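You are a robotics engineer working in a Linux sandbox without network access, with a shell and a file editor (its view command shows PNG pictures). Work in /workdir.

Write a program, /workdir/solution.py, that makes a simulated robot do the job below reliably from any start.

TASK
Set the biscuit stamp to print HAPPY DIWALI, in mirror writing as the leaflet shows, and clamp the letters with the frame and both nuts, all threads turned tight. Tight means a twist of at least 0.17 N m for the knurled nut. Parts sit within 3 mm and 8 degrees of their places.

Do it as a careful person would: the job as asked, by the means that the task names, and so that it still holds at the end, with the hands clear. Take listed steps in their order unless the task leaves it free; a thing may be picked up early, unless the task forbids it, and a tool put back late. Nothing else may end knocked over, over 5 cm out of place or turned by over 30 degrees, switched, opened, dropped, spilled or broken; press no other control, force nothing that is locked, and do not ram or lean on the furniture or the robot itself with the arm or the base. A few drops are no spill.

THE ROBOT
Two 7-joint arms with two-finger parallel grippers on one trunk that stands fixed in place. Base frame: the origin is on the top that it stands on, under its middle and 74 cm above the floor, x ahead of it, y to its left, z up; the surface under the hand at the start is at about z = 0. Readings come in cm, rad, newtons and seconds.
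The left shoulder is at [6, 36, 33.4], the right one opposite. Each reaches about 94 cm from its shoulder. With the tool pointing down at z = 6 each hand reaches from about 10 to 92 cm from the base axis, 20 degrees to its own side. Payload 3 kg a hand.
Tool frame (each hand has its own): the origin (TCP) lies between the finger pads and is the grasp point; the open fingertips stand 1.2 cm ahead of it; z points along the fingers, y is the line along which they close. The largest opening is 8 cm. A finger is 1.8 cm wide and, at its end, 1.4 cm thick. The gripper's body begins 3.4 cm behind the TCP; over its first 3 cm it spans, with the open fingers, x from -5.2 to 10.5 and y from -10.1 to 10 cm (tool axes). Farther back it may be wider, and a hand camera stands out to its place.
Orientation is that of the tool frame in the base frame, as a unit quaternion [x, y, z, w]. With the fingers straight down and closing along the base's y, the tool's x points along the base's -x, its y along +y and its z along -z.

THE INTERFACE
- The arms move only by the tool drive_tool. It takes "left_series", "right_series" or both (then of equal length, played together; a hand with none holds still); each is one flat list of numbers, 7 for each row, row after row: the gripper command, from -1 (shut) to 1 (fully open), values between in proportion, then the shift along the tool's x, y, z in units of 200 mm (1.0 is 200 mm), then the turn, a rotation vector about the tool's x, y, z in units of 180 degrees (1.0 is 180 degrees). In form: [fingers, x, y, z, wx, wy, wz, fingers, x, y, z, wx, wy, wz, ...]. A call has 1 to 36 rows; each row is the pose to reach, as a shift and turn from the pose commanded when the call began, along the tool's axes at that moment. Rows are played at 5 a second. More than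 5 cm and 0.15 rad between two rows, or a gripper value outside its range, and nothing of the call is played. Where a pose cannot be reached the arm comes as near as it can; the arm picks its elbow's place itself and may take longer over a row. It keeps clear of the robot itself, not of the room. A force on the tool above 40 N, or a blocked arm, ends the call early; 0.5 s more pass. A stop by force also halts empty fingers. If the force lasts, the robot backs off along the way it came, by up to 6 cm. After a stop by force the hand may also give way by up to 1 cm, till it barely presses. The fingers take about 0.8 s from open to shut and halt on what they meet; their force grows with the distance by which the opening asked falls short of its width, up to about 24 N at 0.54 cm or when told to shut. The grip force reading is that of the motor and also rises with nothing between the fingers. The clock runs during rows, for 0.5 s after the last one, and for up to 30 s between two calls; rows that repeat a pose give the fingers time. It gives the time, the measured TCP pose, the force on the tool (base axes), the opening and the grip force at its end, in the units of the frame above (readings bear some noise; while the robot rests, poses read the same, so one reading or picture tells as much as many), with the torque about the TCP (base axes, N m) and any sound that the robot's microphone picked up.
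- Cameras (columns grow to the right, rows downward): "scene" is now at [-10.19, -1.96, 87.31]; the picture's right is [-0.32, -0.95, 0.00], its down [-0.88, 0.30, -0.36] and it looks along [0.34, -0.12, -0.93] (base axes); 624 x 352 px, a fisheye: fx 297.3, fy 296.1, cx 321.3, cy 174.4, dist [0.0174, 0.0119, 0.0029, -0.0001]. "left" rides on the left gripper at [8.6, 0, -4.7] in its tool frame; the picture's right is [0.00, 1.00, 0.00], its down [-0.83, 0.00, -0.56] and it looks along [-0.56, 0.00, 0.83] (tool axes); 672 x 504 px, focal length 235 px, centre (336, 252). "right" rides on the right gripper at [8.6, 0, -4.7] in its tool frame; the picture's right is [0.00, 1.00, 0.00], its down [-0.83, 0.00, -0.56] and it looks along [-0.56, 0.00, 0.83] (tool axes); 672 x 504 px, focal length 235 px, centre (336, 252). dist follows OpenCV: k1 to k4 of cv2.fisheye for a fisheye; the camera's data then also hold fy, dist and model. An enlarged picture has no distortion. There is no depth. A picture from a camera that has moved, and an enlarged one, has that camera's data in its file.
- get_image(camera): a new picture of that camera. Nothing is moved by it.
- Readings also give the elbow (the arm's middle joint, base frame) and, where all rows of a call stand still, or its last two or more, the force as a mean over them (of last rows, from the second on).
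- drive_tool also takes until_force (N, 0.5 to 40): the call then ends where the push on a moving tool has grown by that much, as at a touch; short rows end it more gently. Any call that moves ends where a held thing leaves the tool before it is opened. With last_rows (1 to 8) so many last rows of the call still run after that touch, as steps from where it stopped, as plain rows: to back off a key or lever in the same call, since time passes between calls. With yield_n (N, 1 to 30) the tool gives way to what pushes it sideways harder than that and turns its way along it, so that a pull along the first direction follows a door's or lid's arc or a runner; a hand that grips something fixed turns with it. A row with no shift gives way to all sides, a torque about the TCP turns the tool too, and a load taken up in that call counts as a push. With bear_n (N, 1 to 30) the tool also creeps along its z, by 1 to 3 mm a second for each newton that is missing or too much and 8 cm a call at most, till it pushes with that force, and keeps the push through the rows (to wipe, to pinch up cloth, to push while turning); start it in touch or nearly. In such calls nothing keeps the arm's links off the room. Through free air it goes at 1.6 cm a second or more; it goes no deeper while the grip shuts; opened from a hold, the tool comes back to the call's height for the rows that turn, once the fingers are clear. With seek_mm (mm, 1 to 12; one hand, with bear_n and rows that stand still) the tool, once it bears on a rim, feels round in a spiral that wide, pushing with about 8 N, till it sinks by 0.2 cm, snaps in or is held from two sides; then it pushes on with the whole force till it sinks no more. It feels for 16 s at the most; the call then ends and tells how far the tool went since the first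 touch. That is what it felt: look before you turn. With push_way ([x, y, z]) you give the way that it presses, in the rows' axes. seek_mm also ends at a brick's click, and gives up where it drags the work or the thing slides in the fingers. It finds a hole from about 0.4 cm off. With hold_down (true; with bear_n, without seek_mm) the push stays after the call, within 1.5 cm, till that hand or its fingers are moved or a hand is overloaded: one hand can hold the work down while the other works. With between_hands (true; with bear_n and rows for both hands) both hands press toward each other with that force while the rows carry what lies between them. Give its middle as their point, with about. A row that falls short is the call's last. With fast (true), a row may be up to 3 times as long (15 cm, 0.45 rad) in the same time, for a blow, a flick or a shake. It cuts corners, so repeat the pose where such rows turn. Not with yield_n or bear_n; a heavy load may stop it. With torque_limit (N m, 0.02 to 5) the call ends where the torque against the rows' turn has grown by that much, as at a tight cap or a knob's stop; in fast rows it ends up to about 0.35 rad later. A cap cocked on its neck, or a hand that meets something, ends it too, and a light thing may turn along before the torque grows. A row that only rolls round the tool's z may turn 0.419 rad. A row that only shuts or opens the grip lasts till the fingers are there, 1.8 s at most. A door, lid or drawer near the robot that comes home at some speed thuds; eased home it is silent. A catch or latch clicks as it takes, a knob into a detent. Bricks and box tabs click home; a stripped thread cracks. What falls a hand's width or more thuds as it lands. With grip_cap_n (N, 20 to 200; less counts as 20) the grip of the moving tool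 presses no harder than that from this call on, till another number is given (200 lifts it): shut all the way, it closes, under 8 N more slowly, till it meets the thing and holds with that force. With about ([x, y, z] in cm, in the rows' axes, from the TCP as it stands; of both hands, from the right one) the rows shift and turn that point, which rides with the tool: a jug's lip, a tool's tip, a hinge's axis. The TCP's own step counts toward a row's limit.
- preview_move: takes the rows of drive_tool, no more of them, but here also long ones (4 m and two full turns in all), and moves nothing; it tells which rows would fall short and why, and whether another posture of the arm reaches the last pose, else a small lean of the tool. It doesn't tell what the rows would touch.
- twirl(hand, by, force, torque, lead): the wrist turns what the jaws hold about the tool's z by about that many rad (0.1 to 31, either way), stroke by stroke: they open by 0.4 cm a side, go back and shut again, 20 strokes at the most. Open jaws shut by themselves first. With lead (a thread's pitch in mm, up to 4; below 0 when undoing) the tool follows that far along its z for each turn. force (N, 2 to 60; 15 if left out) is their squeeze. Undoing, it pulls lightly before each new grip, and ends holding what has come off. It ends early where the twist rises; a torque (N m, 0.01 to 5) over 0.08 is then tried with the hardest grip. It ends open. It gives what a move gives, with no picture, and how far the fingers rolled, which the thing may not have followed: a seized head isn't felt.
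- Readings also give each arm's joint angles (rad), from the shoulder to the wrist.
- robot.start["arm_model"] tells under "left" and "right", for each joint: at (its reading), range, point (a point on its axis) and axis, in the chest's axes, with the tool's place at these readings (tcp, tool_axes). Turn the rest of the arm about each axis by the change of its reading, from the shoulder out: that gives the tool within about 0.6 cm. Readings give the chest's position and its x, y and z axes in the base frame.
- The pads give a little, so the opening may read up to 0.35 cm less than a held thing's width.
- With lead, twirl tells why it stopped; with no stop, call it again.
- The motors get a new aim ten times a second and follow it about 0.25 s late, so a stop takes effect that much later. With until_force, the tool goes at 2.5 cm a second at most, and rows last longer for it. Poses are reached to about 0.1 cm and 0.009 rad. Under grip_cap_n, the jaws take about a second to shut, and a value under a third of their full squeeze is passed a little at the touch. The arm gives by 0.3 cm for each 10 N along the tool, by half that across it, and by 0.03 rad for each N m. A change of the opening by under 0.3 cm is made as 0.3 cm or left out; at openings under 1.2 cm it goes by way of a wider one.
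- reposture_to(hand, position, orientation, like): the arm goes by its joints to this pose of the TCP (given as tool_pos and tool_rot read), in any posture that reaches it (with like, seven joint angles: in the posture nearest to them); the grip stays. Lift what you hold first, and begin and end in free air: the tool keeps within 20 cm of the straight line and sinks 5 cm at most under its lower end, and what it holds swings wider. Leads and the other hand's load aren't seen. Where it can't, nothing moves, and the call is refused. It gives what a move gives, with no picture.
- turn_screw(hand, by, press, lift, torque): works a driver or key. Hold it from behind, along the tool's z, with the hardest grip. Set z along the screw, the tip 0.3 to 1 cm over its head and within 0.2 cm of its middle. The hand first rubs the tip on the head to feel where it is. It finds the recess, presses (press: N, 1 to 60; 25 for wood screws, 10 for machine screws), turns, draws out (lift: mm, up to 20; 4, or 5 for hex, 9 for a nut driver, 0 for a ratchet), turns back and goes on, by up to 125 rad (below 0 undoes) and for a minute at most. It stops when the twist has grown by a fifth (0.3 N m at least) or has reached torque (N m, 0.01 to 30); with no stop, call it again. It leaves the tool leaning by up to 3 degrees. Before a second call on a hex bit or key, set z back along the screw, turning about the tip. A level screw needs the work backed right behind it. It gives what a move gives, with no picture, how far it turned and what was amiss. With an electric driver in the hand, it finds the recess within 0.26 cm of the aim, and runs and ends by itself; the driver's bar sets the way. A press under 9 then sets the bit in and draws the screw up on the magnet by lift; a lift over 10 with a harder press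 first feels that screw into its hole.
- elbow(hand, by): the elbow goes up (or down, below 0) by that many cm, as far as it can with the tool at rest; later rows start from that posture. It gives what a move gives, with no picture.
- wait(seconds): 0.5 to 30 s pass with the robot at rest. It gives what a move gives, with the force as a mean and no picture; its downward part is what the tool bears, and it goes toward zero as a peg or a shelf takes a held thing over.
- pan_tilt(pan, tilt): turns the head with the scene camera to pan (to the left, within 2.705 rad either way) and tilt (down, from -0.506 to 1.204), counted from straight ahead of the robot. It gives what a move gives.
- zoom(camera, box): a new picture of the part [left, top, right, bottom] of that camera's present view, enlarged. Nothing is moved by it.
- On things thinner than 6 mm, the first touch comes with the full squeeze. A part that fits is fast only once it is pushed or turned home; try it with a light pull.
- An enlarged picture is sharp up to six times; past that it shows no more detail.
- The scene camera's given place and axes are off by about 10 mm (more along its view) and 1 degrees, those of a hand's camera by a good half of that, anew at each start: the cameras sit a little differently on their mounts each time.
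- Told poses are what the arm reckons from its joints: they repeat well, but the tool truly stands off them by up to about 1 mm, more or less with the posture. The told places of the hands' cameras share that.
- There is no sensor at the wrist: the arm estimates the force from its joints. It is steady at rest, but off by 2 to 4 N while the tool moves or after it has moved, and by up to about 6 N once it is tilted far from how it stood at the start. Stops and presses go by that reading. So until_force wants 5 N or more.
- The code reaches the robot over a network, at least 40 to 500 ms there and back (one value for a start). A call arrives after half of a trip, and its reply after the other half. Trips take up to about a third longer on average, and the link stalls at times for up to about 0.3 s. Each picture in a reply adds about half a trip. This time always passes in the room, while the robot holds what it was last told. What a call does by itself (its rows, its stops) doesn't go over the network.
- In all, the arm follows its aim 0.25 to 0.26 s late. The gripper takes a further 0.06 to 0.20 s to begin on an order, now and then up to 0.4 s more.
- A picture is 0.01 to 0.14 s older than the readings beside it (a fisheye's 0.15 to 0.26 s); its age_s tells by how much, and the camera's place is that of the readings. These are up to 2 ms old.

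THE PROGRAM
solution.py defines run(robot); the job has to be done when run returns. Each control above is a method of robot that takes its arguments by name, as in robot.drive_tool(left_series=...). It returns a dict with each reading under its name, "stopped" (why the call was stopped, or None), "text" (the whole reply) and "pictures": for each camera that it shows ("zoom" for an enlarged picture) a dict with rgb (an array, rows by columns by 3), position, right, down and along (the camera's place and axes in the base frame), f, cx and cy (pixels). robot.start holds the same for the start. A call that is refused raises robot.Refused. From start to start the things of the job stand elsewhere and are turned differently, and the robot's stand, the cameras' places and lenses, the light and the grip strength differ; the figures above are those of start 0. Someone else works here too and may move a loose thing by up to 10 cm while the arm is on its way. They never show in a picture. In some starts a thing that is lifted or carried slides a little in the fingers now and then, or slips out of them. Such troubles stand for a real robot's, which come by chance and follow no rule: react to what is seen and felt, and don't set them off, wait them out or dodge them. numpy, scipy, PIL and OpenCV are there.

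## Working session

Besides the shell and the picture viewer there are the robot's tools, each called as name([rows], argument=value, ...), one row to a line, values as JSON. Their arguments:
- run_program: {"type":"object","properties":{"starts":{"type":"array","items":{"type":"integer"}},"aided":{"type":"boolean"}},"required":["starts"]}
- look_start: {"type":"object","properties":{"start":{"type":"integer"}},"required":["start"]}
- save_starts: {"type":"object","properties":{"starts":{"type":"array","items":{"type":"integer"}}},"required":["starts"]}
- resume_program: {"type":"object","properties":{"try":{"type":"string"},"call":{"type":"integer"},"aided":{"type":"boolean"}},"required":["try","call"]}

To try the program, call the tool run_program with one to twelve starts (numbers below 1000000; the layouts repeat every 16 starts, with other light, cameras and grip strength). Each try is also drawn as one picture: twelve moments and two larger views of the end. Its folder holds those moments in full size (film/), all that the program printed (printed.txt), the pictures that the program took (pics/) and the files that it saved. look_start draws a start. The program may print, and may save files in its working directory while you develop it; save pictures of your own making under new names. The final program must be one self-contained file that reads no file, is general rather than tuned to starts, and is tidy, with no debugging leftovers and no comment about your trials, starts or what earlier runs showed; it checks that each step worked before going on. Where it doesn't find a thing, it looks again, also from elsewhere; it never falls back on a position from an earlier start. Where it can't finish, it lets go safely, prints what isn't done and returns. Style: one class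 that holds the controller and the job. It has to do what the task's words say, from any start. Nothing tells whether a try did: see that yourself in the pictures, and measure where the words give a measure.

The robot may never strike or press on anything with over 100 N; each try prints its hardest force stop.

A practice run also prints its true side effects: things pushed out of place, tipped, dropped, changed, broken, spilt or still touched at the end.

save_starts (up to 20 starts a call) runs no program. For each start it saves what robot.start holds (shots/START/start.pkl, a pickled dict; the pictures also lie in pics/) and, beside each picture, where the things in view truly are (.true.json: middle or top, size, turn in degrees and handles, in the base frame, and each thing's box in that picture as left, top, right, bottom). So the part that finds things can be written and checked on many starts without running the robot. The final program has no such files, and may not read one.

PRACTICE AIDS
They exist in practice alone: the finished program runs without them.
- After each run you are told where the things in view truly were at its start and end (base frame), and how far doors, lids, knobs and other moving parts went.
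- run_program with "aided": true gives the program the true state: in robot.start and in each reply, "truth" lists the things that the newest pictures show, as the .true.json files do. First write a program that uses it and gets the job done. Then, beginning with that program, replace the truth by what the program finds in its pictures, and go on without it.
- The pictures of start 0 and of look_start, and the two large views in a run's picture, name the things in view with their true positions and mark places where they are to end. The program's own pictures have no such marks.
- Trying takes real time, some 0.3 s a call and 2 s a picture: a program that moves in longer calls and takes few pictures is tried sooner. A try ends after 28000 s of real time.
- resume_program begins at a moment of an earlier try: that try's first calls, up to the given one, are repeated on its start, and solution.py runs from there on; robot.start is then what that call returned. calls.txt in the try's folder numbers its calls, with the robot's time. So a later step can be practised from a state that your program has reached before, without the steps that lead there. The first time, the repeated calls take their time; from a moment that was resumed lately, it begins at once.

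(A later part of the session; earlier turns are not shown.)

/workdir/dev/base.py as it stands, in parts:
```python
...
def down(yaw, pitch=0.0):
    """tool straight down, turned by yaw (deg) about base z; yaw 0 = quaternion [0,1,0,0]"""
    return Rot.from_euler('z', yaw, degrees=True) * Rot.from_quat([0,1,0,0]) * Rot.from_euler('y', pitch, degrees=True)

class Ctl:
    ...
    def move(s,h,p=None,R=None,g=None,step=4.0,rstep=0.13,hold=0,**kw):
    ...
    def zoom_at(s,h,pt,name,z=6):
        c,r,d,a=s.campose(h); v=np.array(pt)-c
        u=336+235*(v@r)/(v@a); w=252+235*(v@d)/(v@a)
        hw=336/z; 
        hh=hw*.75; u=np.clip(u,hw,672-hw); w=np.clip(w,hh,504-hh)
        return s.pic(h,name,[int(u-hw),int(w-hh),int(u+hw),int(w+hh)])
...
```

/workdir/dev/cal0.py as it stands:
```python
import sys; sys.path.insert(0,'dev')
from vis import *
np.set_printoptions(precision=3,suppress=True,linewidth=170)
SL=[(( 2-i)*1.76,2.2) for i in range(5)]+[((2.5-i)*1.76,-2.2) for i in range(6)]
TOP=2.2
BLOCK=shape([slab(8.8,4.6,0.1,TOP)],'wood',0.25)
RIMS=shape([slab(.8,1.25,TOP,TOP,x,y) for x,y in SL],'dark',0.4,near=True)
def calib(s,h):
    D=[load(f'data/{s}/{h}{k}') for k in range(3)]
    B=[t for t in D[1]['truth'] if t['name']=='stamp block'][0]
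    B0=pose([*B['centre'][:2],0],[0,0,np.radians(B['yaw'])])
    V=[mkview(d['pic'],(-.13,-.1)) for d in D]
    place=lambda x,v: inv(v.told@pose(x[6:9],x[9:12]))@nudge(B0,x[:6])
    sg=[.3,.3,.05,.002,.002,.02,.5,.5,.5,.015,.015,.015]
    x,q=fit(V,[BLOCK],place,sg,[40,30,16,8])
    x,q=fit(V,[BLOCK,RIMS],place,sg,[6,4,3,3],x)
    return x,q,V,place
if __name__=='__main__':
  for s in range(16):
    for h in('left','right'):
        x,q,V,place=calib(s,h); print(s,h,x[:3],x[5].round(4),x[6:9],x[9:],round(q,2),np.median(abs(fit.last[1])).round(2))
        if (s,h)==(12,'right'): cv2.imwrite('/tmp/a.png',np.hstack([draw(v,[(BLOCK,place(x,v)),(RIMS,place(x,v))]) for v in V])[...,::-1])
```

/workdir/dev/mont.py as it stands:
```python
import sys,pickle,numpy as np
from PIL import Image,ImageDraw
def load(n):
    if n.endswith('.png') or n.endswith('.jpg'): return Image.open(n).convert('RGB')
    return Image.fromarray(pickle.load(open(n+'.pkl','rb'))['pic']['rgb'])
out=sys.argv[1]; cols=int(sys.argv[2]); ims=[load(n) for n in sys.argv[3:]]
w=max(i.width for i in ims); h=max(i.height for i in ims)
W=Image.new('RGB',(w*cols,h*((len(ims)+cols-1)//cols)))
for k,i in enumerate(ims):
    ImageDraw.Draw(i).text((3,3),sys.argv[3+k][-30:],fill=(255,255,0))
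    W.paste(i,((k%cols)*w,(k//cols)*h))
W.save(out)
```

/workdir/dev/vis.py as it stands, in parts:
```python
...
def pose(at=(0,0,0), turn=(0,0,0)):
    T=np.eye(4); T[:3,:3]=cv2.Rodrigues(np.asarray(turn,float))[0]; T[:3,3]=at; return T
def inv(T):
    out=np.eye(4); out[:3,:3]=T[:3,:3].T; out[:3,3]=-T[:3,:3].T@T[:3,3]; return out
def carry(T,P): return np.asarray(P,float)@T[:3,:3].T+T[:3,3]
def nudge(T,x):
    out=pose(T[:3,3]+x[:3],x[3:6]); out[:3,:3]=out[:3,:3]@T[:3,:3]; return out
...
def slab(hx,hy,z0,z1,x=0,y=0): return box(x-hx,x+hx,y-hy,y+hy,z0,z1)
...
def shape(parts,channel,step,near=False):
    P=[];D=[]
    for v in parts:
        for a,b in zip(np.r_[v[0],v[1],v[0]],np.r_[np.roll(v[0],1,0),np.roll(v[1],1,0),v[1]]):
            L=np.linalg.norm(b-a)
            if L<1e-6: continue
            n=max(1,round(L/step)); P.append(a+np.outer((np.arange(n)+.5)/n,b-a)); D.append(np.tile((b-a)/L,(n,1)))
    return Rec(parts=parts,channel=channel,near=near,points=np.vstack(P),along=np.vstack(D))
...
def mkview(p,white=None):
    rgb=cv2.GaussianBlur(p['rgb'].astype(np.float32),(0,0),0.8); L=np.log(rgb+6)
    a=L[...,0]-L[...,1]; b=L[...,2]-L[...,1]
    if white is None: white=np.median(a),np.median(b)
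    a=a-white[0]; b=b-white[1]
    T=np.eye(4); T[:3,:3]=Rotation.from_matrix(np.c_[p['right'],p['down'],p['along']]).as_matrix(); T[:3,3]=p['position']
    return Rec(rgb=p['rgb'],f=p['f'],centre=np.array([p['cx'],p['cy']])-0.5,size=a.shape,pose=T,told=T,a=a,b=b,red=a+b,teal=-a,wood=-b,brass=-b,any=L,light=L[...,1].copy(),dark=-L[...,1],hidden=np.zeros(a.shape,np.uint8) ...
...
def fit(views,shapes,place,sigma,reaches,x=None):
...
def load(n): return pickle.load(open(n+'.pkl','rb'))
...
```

View /tmp/o0.png

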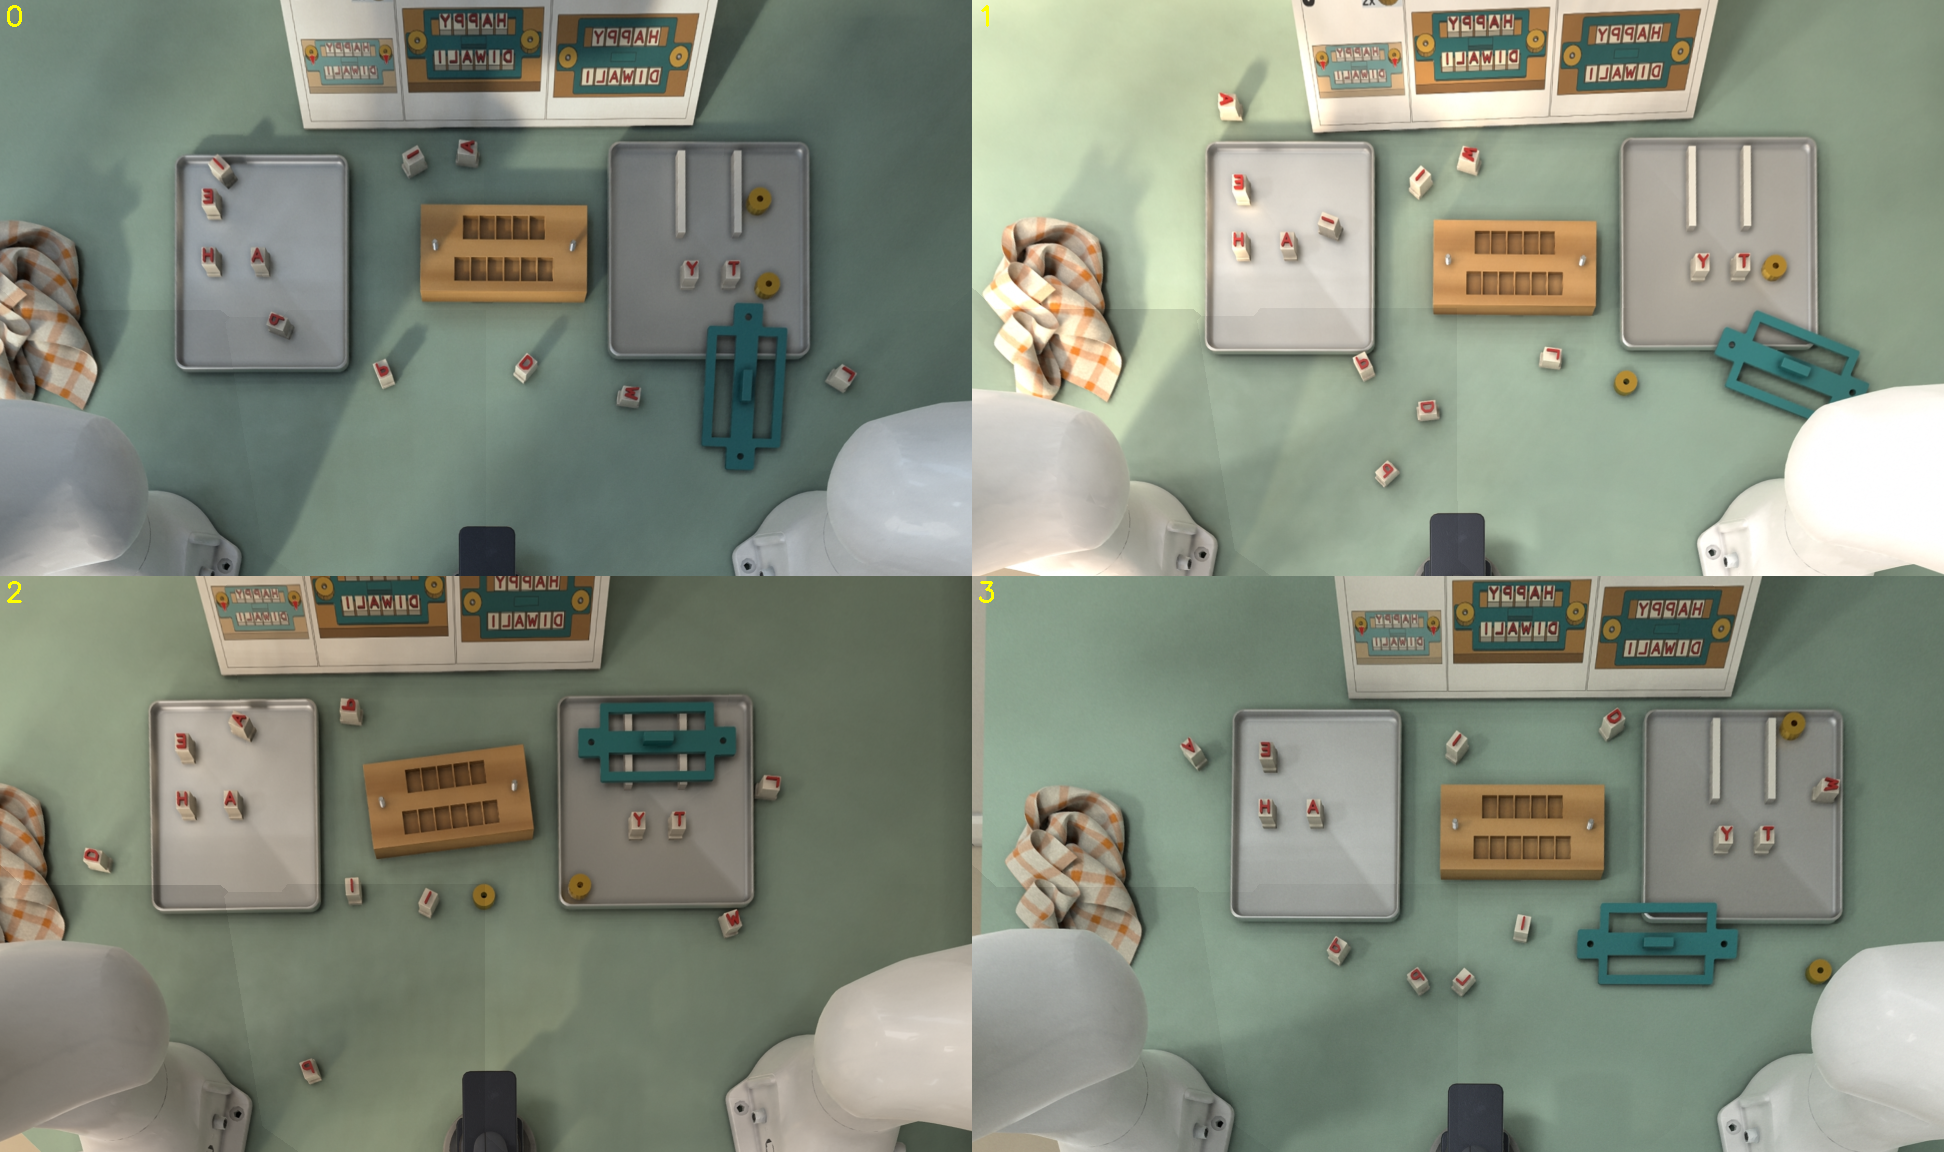

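View /tmp/o3.png

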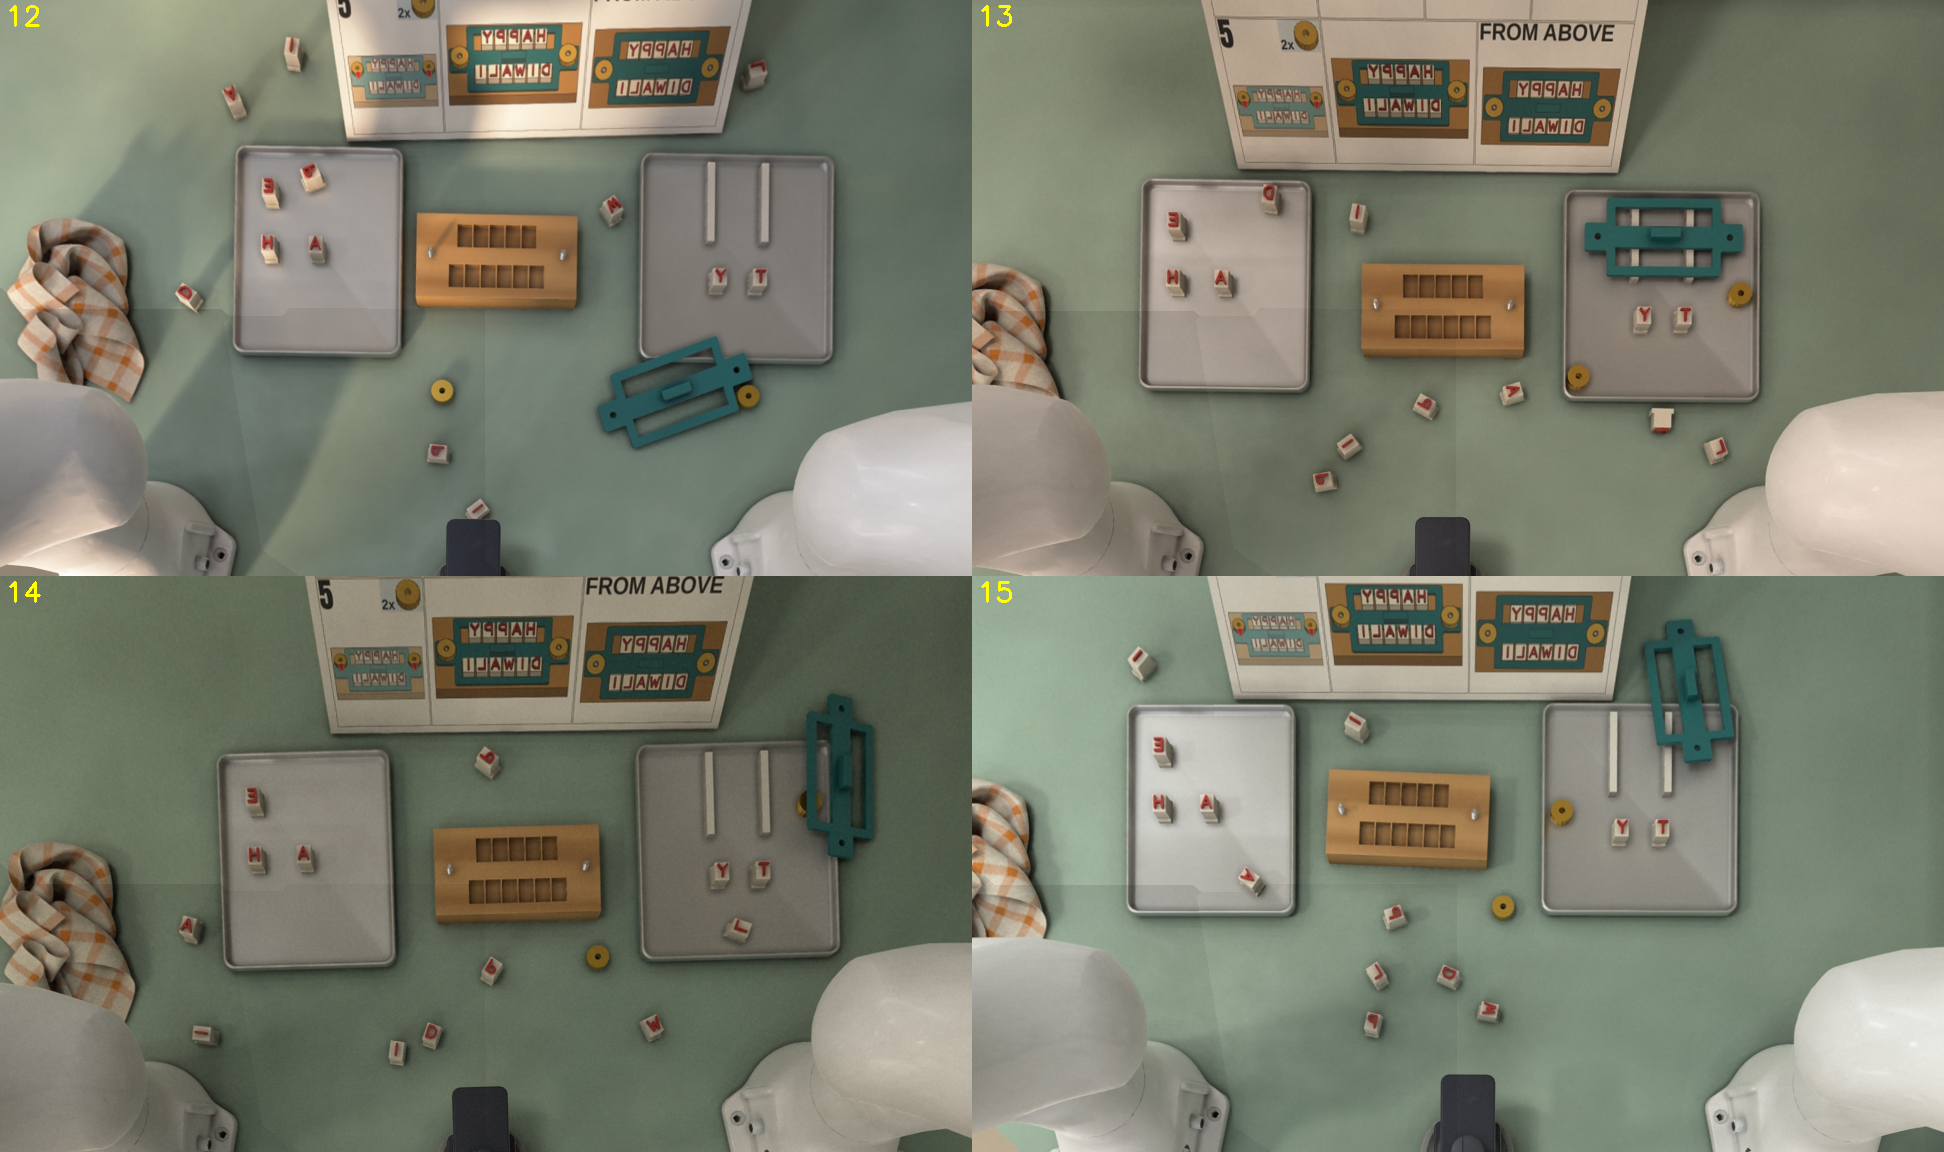

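```bash
cd /workdir; sed -i 's/^TOP=2.2/TOP=2.4/; s/slab(8.8,4.6,0.1,TOP)/slab(8.8,4.6,0.0,TOP)/' dev/cal0.py; python dev/cal0.py | head -12
cat > dev/exp1.py <<'E'
SL=[(( 2-i)*1.76,2.2) for i in range(5)]+[((2.5-i)*1.76,-2.2) for i in range(6)]
TOP=2.4
BLOCK=shape([slab(8.8,4.6,0.0,TOP)],'wood',0.25)
RIMS=shape([slab(.805,1.24,TOP,TOP,x,y) for x,y in SL],'dark',0.4,near=True)
def tr(c,name):
    o=c.r.zoom(camera='scene',box=[100,40,520,330])
    return [t for t in o['truth'] if t['name']==name]
def run(robot):
    np.set_printoptions(precision=3,suppress=True,linewidth=170)
    c=Ctl(robot); h='right'
    robot.pan_tilt(pan=0,tilt=1.0)
    T0={}
    for t in robot.start['truth']: T0.setdefault(t['name'],[]).append(t)
    p=c.cmd[h][0].copy(); p[2]=38
    c.move(h,p); c.move(h,[40,-20,38])
    B=T0['stamp block'][0]; B0=pose([*B['centre'][:2],0],[0,0,np.radians(B['yaw'])]); Bc=B['centre']
    V=[]
    for k,(yaw,z,back,side) in enumerate(((-90,9,2,4),(0,9,0,0),(90,9,2,0),(90,13,-4,0))):
        R=down(yaw); x=R.apply([1,0,0])
        c.move(h,np.array([Bc[0]+side,Bc[1],z])-x*back,R,step=4.5,rstep=0.14,hold=2)
        V.append(mkview(c.zoom_at(h,[Bc[0],Bc[1],2.2],f'cal{k}',z=1.6),(-.13,-.1)))
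    place=lambda x,v: inv(v.told@pose(x[6:9],x[9:12]))@nudge(B0,x[:6])
    sg=[.3,.3,.05,.002,.002,.02,.5,.5,.5,.015,.015,.015]
    x,q=fit(V,[BLOCK],place,sg,[40,30,16,8])
    x,q=fit(V,[BLOCK,RIMS],place,sg,[6,4,3,3],x)
    print('cal',x,q); BT=nudge(B0,x[:6]); by=np.degrees(np.arctan2(BT[1,0],BT[0,0]))
    pickle.dump((x,BT),open('cal.pkl','wb'))
    # tile Y
    t=T0['letter y tile'][0]; P=np.array(t['centre'])
    R=down(t['yaw']+180)
    c.move(h,[P[0],P[1],8],R,g=-0.1,hold=2); c.zoom_at(h,[P[0],P[1],2],'t0',z=3)
    c.move(h,[P[0],P[1],0.4+1.0+1.2],hold=2); c.zoom_at(h,[P[0],P[1],2],'t1',z=3)
    c.move(h,g=-1,hold=3); print(c.last['text']); c.zoom_at(h,[P[0],P[1],2],'t2',z=3)
    c.move(h,[P[0],P[1],9],hold=2); c.zoom_at(h,[P[0],P[1],8.4],'t3',z=3)
    S=carry(BT,[*SL[4],0]); R=down(by+180)
    c.move(h,[S[0],S[1],5.2],R,hold=2); c.zoom_at(h,[S[0],S[1],3],'t4',z=2.5)
    c.move(h,[S[0],S[1],3.6],step=0.15,until_force=5); print(c.last['text']); c.zoom_at(h,[S[0],S[1],3],'t5',z=2.5)
    c.move(h,g=-0.25,hold=3); c.move(h,[S[0],S[1],9],hold=1); c.zoom_at(h,[S[0],S[1],3],'t6',z=2.5)
    # nut
    t=T0['knurled nut'][1]; P=np.array(t['centre'])
    R=down(90)
    c.move(h,[P[0],P[1],8],R,g=0.0,hold=2); c.zoom_at(h,[P[0],P[1],1],'n0',z=3)
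    c.move(h,[P[0],P[1],0.4+0.2+1.2],hold=2); c.zoom_at(h,[P[0],P[1],1],'n1',z=3)
    c.move(h,g=-1,hold=3); c.zoom_at(h,[P[0],P[1],1],'n2',z=3)
    c.move(h,[P[0],P[1],9],hold=2); c.zoom_at(h,[P[0],P[1],8.4],'n3',z=3)
    S=carry(BT,[7.2,0,0]); R=down(by+180)
    c.move(h,[S[0],S[1],6],R,hold=2); c.zoom_at(h,[S[0],S[1],4],'n4',z=2.5)
    c.move(h,[S[0],S[1],4],step=0.15,until_force=5); print(c.last['text']); c.zoom_at(h,[S[0],S[1],4],'n5',z=2.5)
    for k in range(3):
        c.last=robot.twirl(hand=h,by=6.28,lead=1.0,torque=0.3); print(c.last['text'])
        c.zoom_at(h,[S[0],S[1],4],f'n6{k}',z=2.5)
    c.cmd[h]=c.pose(h); c.g[h]=0
    c.move(h,[S[0],S[1],12],hold=1); c.zoom_at(h,[S[0],S[1],3],'n7',z=2.5)
E
cat dev/base.py dev/vis.py dev/exp1.py > solution.py
```

```text
0 left [ 0.021 -0.101  0.013] -0.0142 [-0.06  -0.019  1.598] [-0.001 -0.009  0.004] 0.98 0.33
0 right [-0.036  0.034  0.001] 0.0063 [-0.196 -0.701 -0.414] [ 0.001  0.007 -0.017] 0.95 0.29
1 left [ 0.085 -0.122  0.001] 0.0168 [0.008 0.416 0.431] [-0.005  0.005 -0.009] 0.97 0.21
1 right [-0.003 -0.013 -0.011] -0.0082 [-0.271 -0.062 -0.288] [-0.006 -0.     0.015] 0.93 0.26
2 left [ 0.173 -0.087  0.002] 0.0171 [ 0.129 -0.041  0.272] [ 0.002  0.012 -0.02 ] 0.98 0.17
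2 right [ 0.043 -0.029  0.003] -0.0004 [-0.414 -0.379  0.217] [-0.002  0.012 -0.003] 0.98 0.22
3 left [ 0.067 -0.004 -0.005] -0.0112 [ 0.437  0.146 -0.394] [-0.003  0.     0.011] 0.99 0.17
3 right [-0.008  0.023 -0.009] 0.0128 [ 0.235  0.429 -0.349] [-0.002  0.006 -0.015] 0.99 0.18
4 left [ 0.091 -0.104 -0.005] 0.0036 [ 0.034 -0.277 -0.962] [-0.005  0.001 -0.002] 0.98 0.19
4 right [ 0.065 -0.065 -0.003] 0.0005 [-0.113  0.253 -0.239] [-0.     0.002 -0.002] 0.97 0.16
5 left [-0.021 -0.094  0.   ] 0.0123 [ 0.286 -0.033 -0.134] [ 0.005  0.006 -0.012] 0.91 0.23
5 right [ 0.025  0.015 -0.008] -0.0034 [ 0.047 -0.034 -0.505] [ 0.002 -0.006  0.016] 0.97 0.2
```

run_program(starts=[0], aided=true)

```text
start 0: the program crashed; ended at 33 s after 26 calls; force stops 0; side effects: none; picture: runs/008_start0/film.png
truly, at the start (base frame, cm): stamp block middle [38.3, -1.8, 1.9], turned -90.0 degrees; letter h tile middle [37.4, 29.3, 1.6], turned -90.0 degrees; letter a tile middle [49.2, 2.1, 1.2], turned -8.0 degrees; letter p tile middle [30.5, 22.1, 1.6], turned -21.0 degrees; letter y tile middle [36.0, -21.6, 1.6], turned -90.0 degrees; letter d tile middle [26.2, -4.2, 1.2], turned 49.0 degrees; letter i tile middle [47.0, 28.2, 1.6], turned 136.0 degrees; letter a tile middle [37.4, 24.1, 1.6], turned -90.0 degrees; letter l tile middle [25.0, -38.0, 1.2], turned -32.0 degrees; letter i tile middle [48.3, 7.8, 1.2], turned 30.0 degrees; teal frame middle [23.9, -27.5, 1.7], turned -1.0 degrees; knurled nut middle [44.1, -29.2, 0.9], turned -140.0 degrees; letter e tile middle [43.6, 29.3, 1.6], turned -90.0 degrees; stamp leaflet middle [62.1, -1.2, 13.3], turned -89.0 degrees; letter tray middle [37.4, 24.1, 0.7], turned -90.0 degrees; frame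 tray middle [38.8, -23.8, 0.8], turned -90.0 degrees
truly, at the end (base frame, cm): stamp block middle [38.3, -1.8, 1.9], turned -90.0 degrees; letter h tile middle [37.4, 29.3, 1.6], turned -90.0 degrees; letter a tile middle [49.2, 2.1, 1.2], turned -8.0 degrees; letter p tile middle [30.5, 22.1, 1.6], turned -21.0 degrees; letter p tile middle [25.6, 11.0, 1.2], turned 112.0 degrees; letter y tile middle [40.4, 1.7, 3.0], turned -90.0 degrees; letter d tile middle [26.2, -4.2, 1.2], turned 49.0 degrees; letter i tile middle [47.0, 28.2, 1.6], turned 136.0 degrees; letter w tile middle [23.0, -15.3, 1.2], turned 172.0 degrees; letter a tile middle [37.4, 24.1, 1.6], turned -90.0 degrees; letter l tile middle [25.0, -38.0, 1.2], turned -32.0 degrees; letter i tile middle [48.3, 7.8, 1.2], turned 30.0 degrees; teal frame middle [23.9, -27.5, 1.7], turned -1.0 degrees; knurled nut middle [35.0, -30.1, 0.9], turned -152.0 degrees; stamp leaflet middle [62.1, -1.2, 13.3], turned -89.0 degrees; letter tray middle [37.4, 24.1, 0.7], turned -90.0 degrees
orque: [-0.3, -0.27, 0.18]
right_gripper_width: 1.84
right_gripper_force: 24.0
right_joint angles: [0.468, 0.267, 0.005, 2.876, 0.099, -0.002, -1.199]
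right_elbow: [20.5, -28.59, 61.7]
right joints allow a turn about the tool's z of: [4.189, -3.316]
chest position: [0.01, -0.0, 33.42]
chest axes: [[1.0, 0.0, 0.0], [0.0, 1.0, 0.0], [0.0, 0.0, 1.0]]
head pan, tilt: [-0.002, 1.002]
right -> [ 36.  -21.6   9. ] at [ 35.95 -21.58   8.99] rot err 0.0035 F [-3.0, 3.0, 1.1] w 1.84 stop None pics [] t 24.4
right -> [40.45  1.73  5.2 ] at [40.43  1.78  5.19] rot err 0.0032 F [-0.5, 1.3, -0.3] w 1.84 stop None pics [] t 27.1
right -> [40.45  1.73  3.6 ] at [40.43  1.76  3.96] rot err 0.0026 F [-2.4, 2.2, -0.1] w 1.84 stop stopped in row 10 (right hand): the force on the tool changed by as much as was asked; the commanded pose now lies on the row's line, as far along as the tool got pics [] t 29.9
time_s: 29.9
left_tool_pos: [58.9, 31.44, 28.36]
left_tool_rot: [0.0, 1.0, 0.0, 0.0]
left_force: [-0.5, -0.1, 0.7]
left_torque: [0.06, -0.04, 0.03]
left_gripper_width: 7.99
left_gripper_force: 0.0
left_joint angles: [0.072, 0.003, 0.014, 2.196, 0.0, 0.941, 0.087]
left_elbow: [14.39, 35.29, 64.99]
right_tool_pos: [40.43, 1.76, 3.96]
right_tool_rot: [-0.705, 0.709, 0.0, -0.001]
right_force: [-2.4, 2.2, -0.1]
right_torque: [-0.37, -0.36, 0.12]
right_gripper_width: 1.84
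right_gripper_force: 23.8
right_joint angles: [0.84, 0.463, -0.007, 2.33, 0.009, 0.349, -0.74]
right_elbow: [20.4, -19.99, 58.01]
right joints allow a turn about the tool's z of: [3.491, -3.665]
chest position: [0.01, -0.0, 33.42]
chest axes: [[1.0, 0.0, 0.0], [0.0, 1.0, 0.0], [0.0, 0.0, 1.0]]
head pan, tilt: [-0.002, 1.002]
stopped in row 10 (right hand): the force on the tool changed by as much as was asked; the commanded pose now lies on the row's line, as far along as the tool got
right -> [40.43  1.76  3.96] at [40.43  1.76  3.96] rot err 0.0 F [-2.3, 2.2, -0.3] w 3.02 stop None pics [] t 31.8
right -> [40.45  1.73  9.  ] at [40.46  1.73  9.04] rot err 0.002 F [-1.6, 2.8, -0.1] w 3.02 stop None pics [] t 33.0
Traceback (most recent call last):
  File "solution.py", line 201, in run
    t=T0['knurled nut'][1]; P=np.array(t['centre'])
      ~~~~~~~~~~~~~~~~~^^^
IndexError: list index out of range
```

```bash
cd /workdir/runs/008_start0; grep -- '->' printed.txt | cut -c1-150; grep ^cal printed.txt; cat calls.txt | tail -8; python ../../dev/mont.py /tmp/a.png 3 t0 t1 t3 t4 t5 t6
```

```text
right -> [ 58.67 -22.99  38.  ] at [ 58.61 -22.99  38.03] rot err 0.002 F [-0.7, 2.7, 1.4] w 7.99 stop None pics [] t 2.4
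right -> [ 40. -20.  38.] at [ 39.92 -20.01  37.99] rot err 0.004 F [-0.2, 1.3, 0.3] w 7.99 stop None pics [] t 4.0
right -> [42.3 -3.8  9. ] at [42.31 -3.77  9.02] rot err 0.0028 F [-2.2, 1.3, 1.0] w 7.99 stop None pics [] t 7.9
right -> [38.3 -1.8  9. ] at [38.33 -1.8   9.05] rot err 0.0028 F [-1.0, 2.9, 1.0] w 7.99 stop None pics [] t 11.5
right -> [38.3  0.2  9. ] at [38.31  0.17  8.99] rot err 0.0053 F [-2.5, 1.0, 1.6] w 7.99 stop None pics [] t 15.2
right -> [38.3 -5.8 13. ] at [38.26 -5.79 13.02] rot err 0.0053 F [-2.3, 3.2, 0.4] w 7.99 stop None pics [] t 16.8
right -> [ 36.  -21.6   8. ] at [ 35.99 -21.62   8.06] rot err 0.004 F [-2.3, 2.1, -0.6] w 3.64 stop None pics [] t 19.1
right -> [ 36.  -21.6   2.6] at [ 35.98 -21.59   2.58] rot err 0.004 F [-1.4, 3.0, 1.4] w 3.64 stop None pics [] t 20.8
right -> [ 36.  -21.6   2.6] at [ 35.98 -21.59   2.58] rot err 0.004 F [-1.5, 3.0, 1.5] w 1.84 stop None pics [] t 22.8
right -> [ 36.  -21.6   9. ] at [ 35.95 -21.58   8.99] rot err 0.0035 F [-3.0, 3.0, 1.1] w 1.84 stop None pics [] t 24.4
right -> [40.45  1.73  5.2 ] at [40.43  1.78  5.19] rot err 0.0032 F [-0.5, 1.3, -0.3] w 1.84 stop None pics [] t 27.1
right -> [40.45  1.73  3.6 ] at [40.43  1.76  3.96] rot err 0.0026 F [-2.4, 2.2, -0.1] w 1.84 stop stopped in row 10 (right hand): the force on the to
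right -> [40.43  1.76  3.96] at [40.43  1.76  3.96] rot err 0.0 F [-2.3, 2.2, -0.3] w 3.02 stop None pics [] t 31.8
right -> [40.45  1.73  9.  ] at [40.46  1.73  9.04] rot err 0.002 F [-1.6, 2.8, -0.1] w 3.02 stop None pics [] t 33.0
cal [-0.06   0.022  0.003 -0.001  0.    -0.004 -0.11  -0.69  -0.427  0.003  0.001 -0.008] 0.8869779706001282
19 24.6 s zoom
20 27.1 s drive_tool
21 27.2 s zoom
22 29.9 s drive_tool
23 30.1 s zoom
24 31.8 s drive_tool
25 33.0 s drive_tool
26 33.1 s zoom
```

View /tmp/a.png

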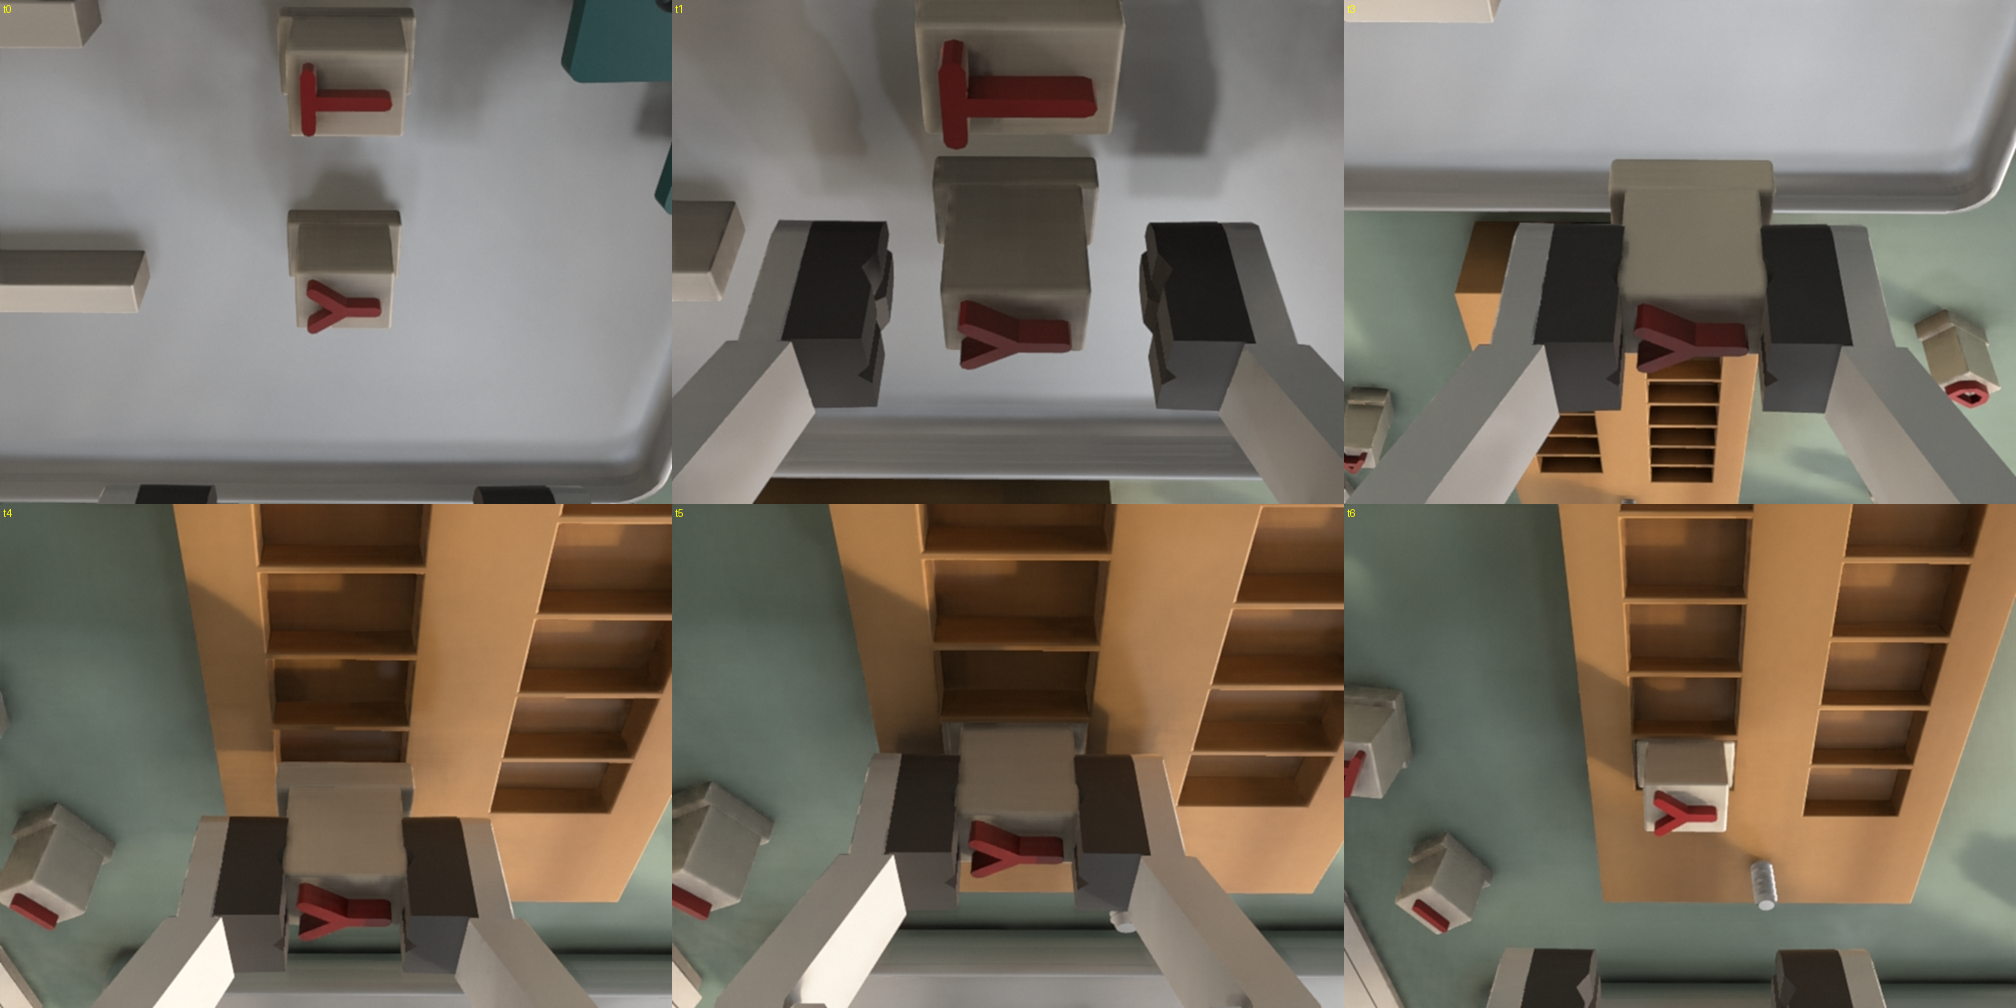

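```bash
cd /workdir; python - <<'E'
import pickle,numpy as np
x,BT=pickle.load(open('runs/008_start0/cal.pkl','rb'))
open('dev/exp2.py','w').write(f'''
BT=np.array({BT.tolist()})
by=np.degrees(np.arctan2(BT[1,0],BT[0,0]))
def brief(o): print('   ',o['time_s'],o['right_tool_pos'],'F',o['right_force'],'M',o['right_torque'],'w',o['right_gripper_width'],'|',o['stopped'],'|',o['text'].split('head pan')[1].split(chr(10),1)[1:],[ (t['centre'],t['yaw']) for t in o.get('truth',[]) if 'nut' in t['name'] or 'block' in t['name']])
def run(robot):
    np.set_printoptions(precision=3,suppress=True,linewidth=170)
    c=Ctl.__new__(Ctl); c.r=robot; c.last=robot.wait(seconds=0.5); c.cmd={{h:c.pose(h) for h in('left','right')}}; c.g={{'left':1,'right':0}}; h='right'
    P=np.array([35.0,-30.1,0.9])
    R=down(90)
    c.move(h,[P[0],P[1],8],R,g=0.0,hold=2); c.zoom_at(h,[P[0],P[1],1],'n0',z=3)
    c.move(h,[P[0],P[1],0.4+0.2+1.2],hold=2); c.zoom_at(h,[P[0],P[1],1],'n1',z=3)
    c.move(h,g=-1,hold=3); c.zoom_at(h,[P[0],P[1],1],'n2',z=3)
    c.move(h,[P[0],P[1],9],hold=2); c.zoom_at(h,[P[0],P[1],8.4],'n3',z=3)
    S=carry(BT,[7.2,0,0]); R=down(by+180)
    c.move(h,[S[0],S[1],6],R,hold=2); c.zoom_at(h,[S[0],S[1],4],'n4',z=2.5)
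    c.move(h,[S[0],S[1],4],step=0.15,until_force=5); brief(c.last); c.zoom_at(h,[S[0],S[1],4],'n5',z=2.5)
    for k in range(3):
        c.last=robot.twirl(hand=h,by=6.28 if k<2 else 31,lead=1.0,torque=0.3); brief(c.last)
        c.zoom_at(h,[S[0],S[1],4],f'n6{{k}}',z=2.5); print([t for t in load(f'n6{{k}}')['truth'] if 'nut' in t['name']])
    c.cmd[h]=c.pose(h); c.g[h]=0
    c.move(h,[S[0],S[1],12],hold=1); c.zoom_at(h,[S[0],S[1],3],'n7',z=2.5)
''')
E
cat dev/base.py dev/vis.py dev/exp2.py > solution.py
```

```text
(no output)
```

resume_program(try="008_start0", call=26, aided=true)

```text
start 0: the program ran to its end; ended at 56 s after 21 calls; force stops 0; side effects: none; picture: runs/009_start0/film.png
truly, at the start (base frame, cm): stamp block middle [38.3, -1.8, 1.9], turned -90.0 degrees; letter h tile middle [37.4, 29.3, 1.6], turned -90.0 degrees; letter a tile middle [49.2, 2.1, 1.2], turned -8.0 degrees; letter p tile middle [30.5, 22.1, 1.6], turned -21.0 degrees; letter y tile middle [36.0, -21.6, 1.6], turned -90.0 degrees; letter d tile middle [26.2, -4.2, 1.2], turned 49.0 degrees; letter i tile middle [47.0, 28.2, 1.6], turned 136.0 degrees; letter a tile middle [37.4, 24.1, 1.6], turned -90.0 degrees; letter l tile middle [25.0, -38.0, 1.2], turned -32.0 degrees; letter i tile middle [48.3, 7.8, 1.2], turned 30.0 degrees; teal frame middle [23.9, -27.5, 1.7], turned -1.0 degrees; knurled nut middle [44.1, -29.2, 0.9], turned -140.0 degrees; letter e tile middle [43.6, 29.3, 1.6], turned -90.0 degrees; stamp leaflet middle [62.1, -1.2, 13.3], turned -89.0 degrees; letter tray middle [37.4, 24.1, 0.7], turned -90.0 degrees; frame tray middle [38.8, -23.8, 0.8], turned -90.0 degrees
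truly, at the end (base frame, cm): stamp block middle [38.3, -1.8, 1.9], turned -90.0 degrees; letter h tile middle [37.4, 29.3, 1.6], turned -90.0 degrees; letter a tile middle [49.2, 2.1, 1.2], turned -8.0 degrees; letter p tile middle [30.5, 22.1, 1.6], turned -21.0 degrees; letter p tile middle [25.6, 11.0, 1.2], turned 112.0 degrees; letter y tile middle [40.4, 1.7, 3.0], turned -90.0 degrees; letter d tile middle [26.2, -4.2, 1.2], turned 49.0 degrees; letter i tile middle [47.0, 28.2, 1.6], turned 136.0 degrees; letter w tile middle [23.0, -15.3, 1.2], turned 172.0 degrees; letter a tile middle [37.4, 24.1, 1.6], turned -90.0 degrees; letter l tile middle [25.0, -38.0, 1.2], turned -32.0 degrees; letter i tile middle [48.3, 7.8, 1.2], turned 30.0 degrees; teal frame middle [23.9, -27.5, 1.7], turned -1.0 degrees; knurled nut middle [35.9, -30.0, 0.9], turned -156.0 degrees; frame tray middle [38.8, -23.8, 0.8], turned -90.0 degrees; stamp leaflet middle [62.1, -1.2, 13.3], turned -89.0 degrees
 [] t 38.8
right -> [ 35.  -30.1   1.8] at [ 35.11 -30.11   1.69] rot err 0.0066 F [-0.6, 2.7, 3.5] w 2.45 stop None pics [] t 40.7
right -> [ 35.  -30.1   9. ] at [ 35.08 -30.12   8.84] rot err 0.0066 F [-2.8, 2.4, 1.2] w 0.0 stop stopped in row 4 (right hand): the held thing left the tool; the commanded pose is now the measured one pics [] t 42.4
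right -> [38.21 -8.98  6.  ] at [38.17 -8.97  5.93] rot err 0.0031 F [-3.5, 1.4, 1.5] w 0.0 stop None pics [] t 44.8
right -> [38.21 -8.98  4.  ] at [38.28 -8.96  4.93] rot err 0.0031 F [-1.6, 1.6, 3.1] w 0.0 stop stopped in row 9 (right hand): the force on the tool changed by as much as was asked; the commanded pose now lies on the row's line, as far along as the tool got pics [] t 47.5
    47.5 [38.28, -8.96, 4.93] F [-1.6, 1.6, 3.1] M [-0.18, -0.19, 0.14] w 0.0 | stopped in row 9 (right hand): the force on the tool changed by as much as was asked; the commanded pose now lies on the row's line, as far along as the tool got | ["stopped in row 9 (right hand): the force on the tool changed by as much as was asked; the commanded pose now lies on the row's line, as far along as the tool got"] [([38.3, -1.8, 1.9], -90.0), ([44.1, -29.2, 0.9], -140.0)]
    49.8 [38.28, -8.96, 4.93] F [-1.6, 1.5, 2.7] M [-0.18, -0.2, 0.14] w 0.0 | the jaws are shut, and hold nothing | ['fingers rolled: 0.0\nstrokes: 0\nstopped: the jaws are shut, and hold nothing'] [([38.3, -1.8, 1.9], -90.0), ([44.1, -29.2, 0.9], -140.0)]
[{'name': 'knurled nut', 'centre': [44.1, -29.2, 0.9], 'size': [2.5, 2.5, 1.0], 'yaw': -140.0, 'tilt': 0, 'foot_top_z': [0.4, 1.5]}]
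    52.2 [38.28, -8.96, 4.93] F [-1.6, 1.5, 2.7] M [-0.18, -0.19, 0.14] w 0.0 | the jaws are shut, and hold nothing | ['fingers rolled: 0.0\nstrokes: 0\nstopped: the jaws are shut, and hold nothing'] [([38.3, -1.8, 1.9], -90.0), ([44.1, -29.2, 0.9], -140.0)]
[{'name': 'knurled nut', 'centre': [44.1, -29.2, 0.9], 'size': [2.5, 2.5, 1.0], 'yaw': -140.0, 'tilt': 0, 'foot_top_z': [0.4, 1.5]}]
    54.5 [38.28, -8.96, 4.93] F [-1.6, 1.6, 2.7] M [-0.17, -0.19, 0.13] w 0.0 | the jaws are shut, and hold nothing | ['fingers rolled: 0.0\nstrokes: 0\nstopped: the jaws are shut, and hold nothing'] [([38.3, -1.8, 1.9], -90.0), ([44.1, -29.2, 0.9], -140.0)]
[{'name': 'knurled nut', 'centre': [44.1, -29.2, 0.9], 'size': [2.5, 2.5, 1.0], 'yaw': -140.0, 'tilt': 0, 'foot_top_z': [0.4, 1.5]}]
right -> [38.21 -8.98 12.  ] at [38.12 -9.02 12.  ] rot err 0.0 F [-2.1, 3.0, 0.5] w 4.0 stop None pics [] t 55.9
```

```bash
cd /workdir/runs/009_start0; grep -- '->' printed.txt | cut -c1-150|head -4;  python ../../dev/mont.py /tmp/a.png 3 n0 n1 n2 n3 n4 n5
```

```text
right -> [ 35.  -30.1   8. ] at [ 35.12 -30.12   7.88] rot err 0.0066 F [-2.3, 1.9, 2.1] w 4.03 stop None pics [] t 37.1
right -> [ 35.  -30.1   1.8] at [ 35.11 -30.11   1.69] rot err 0.0066 F [-0.7, 2.7, 3.3] w 4.03 stop None pics [] t 38.8
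right -> [ 35.  -30.1   1.8] at [ 35.11 -30.11   1.69] rot err 0.0066 F [-0.6, 2.7, 3.5] w 2.45 stop None pics [] t 40.7
right -> [ 35.  -30.1   9. ] at [ 35.08 -30.12   8.84] rot err 0.0066 F [-2.8, 2.4, 1.2] w 0.0 stop stopped in row 4 (right hand): the held thing left
```

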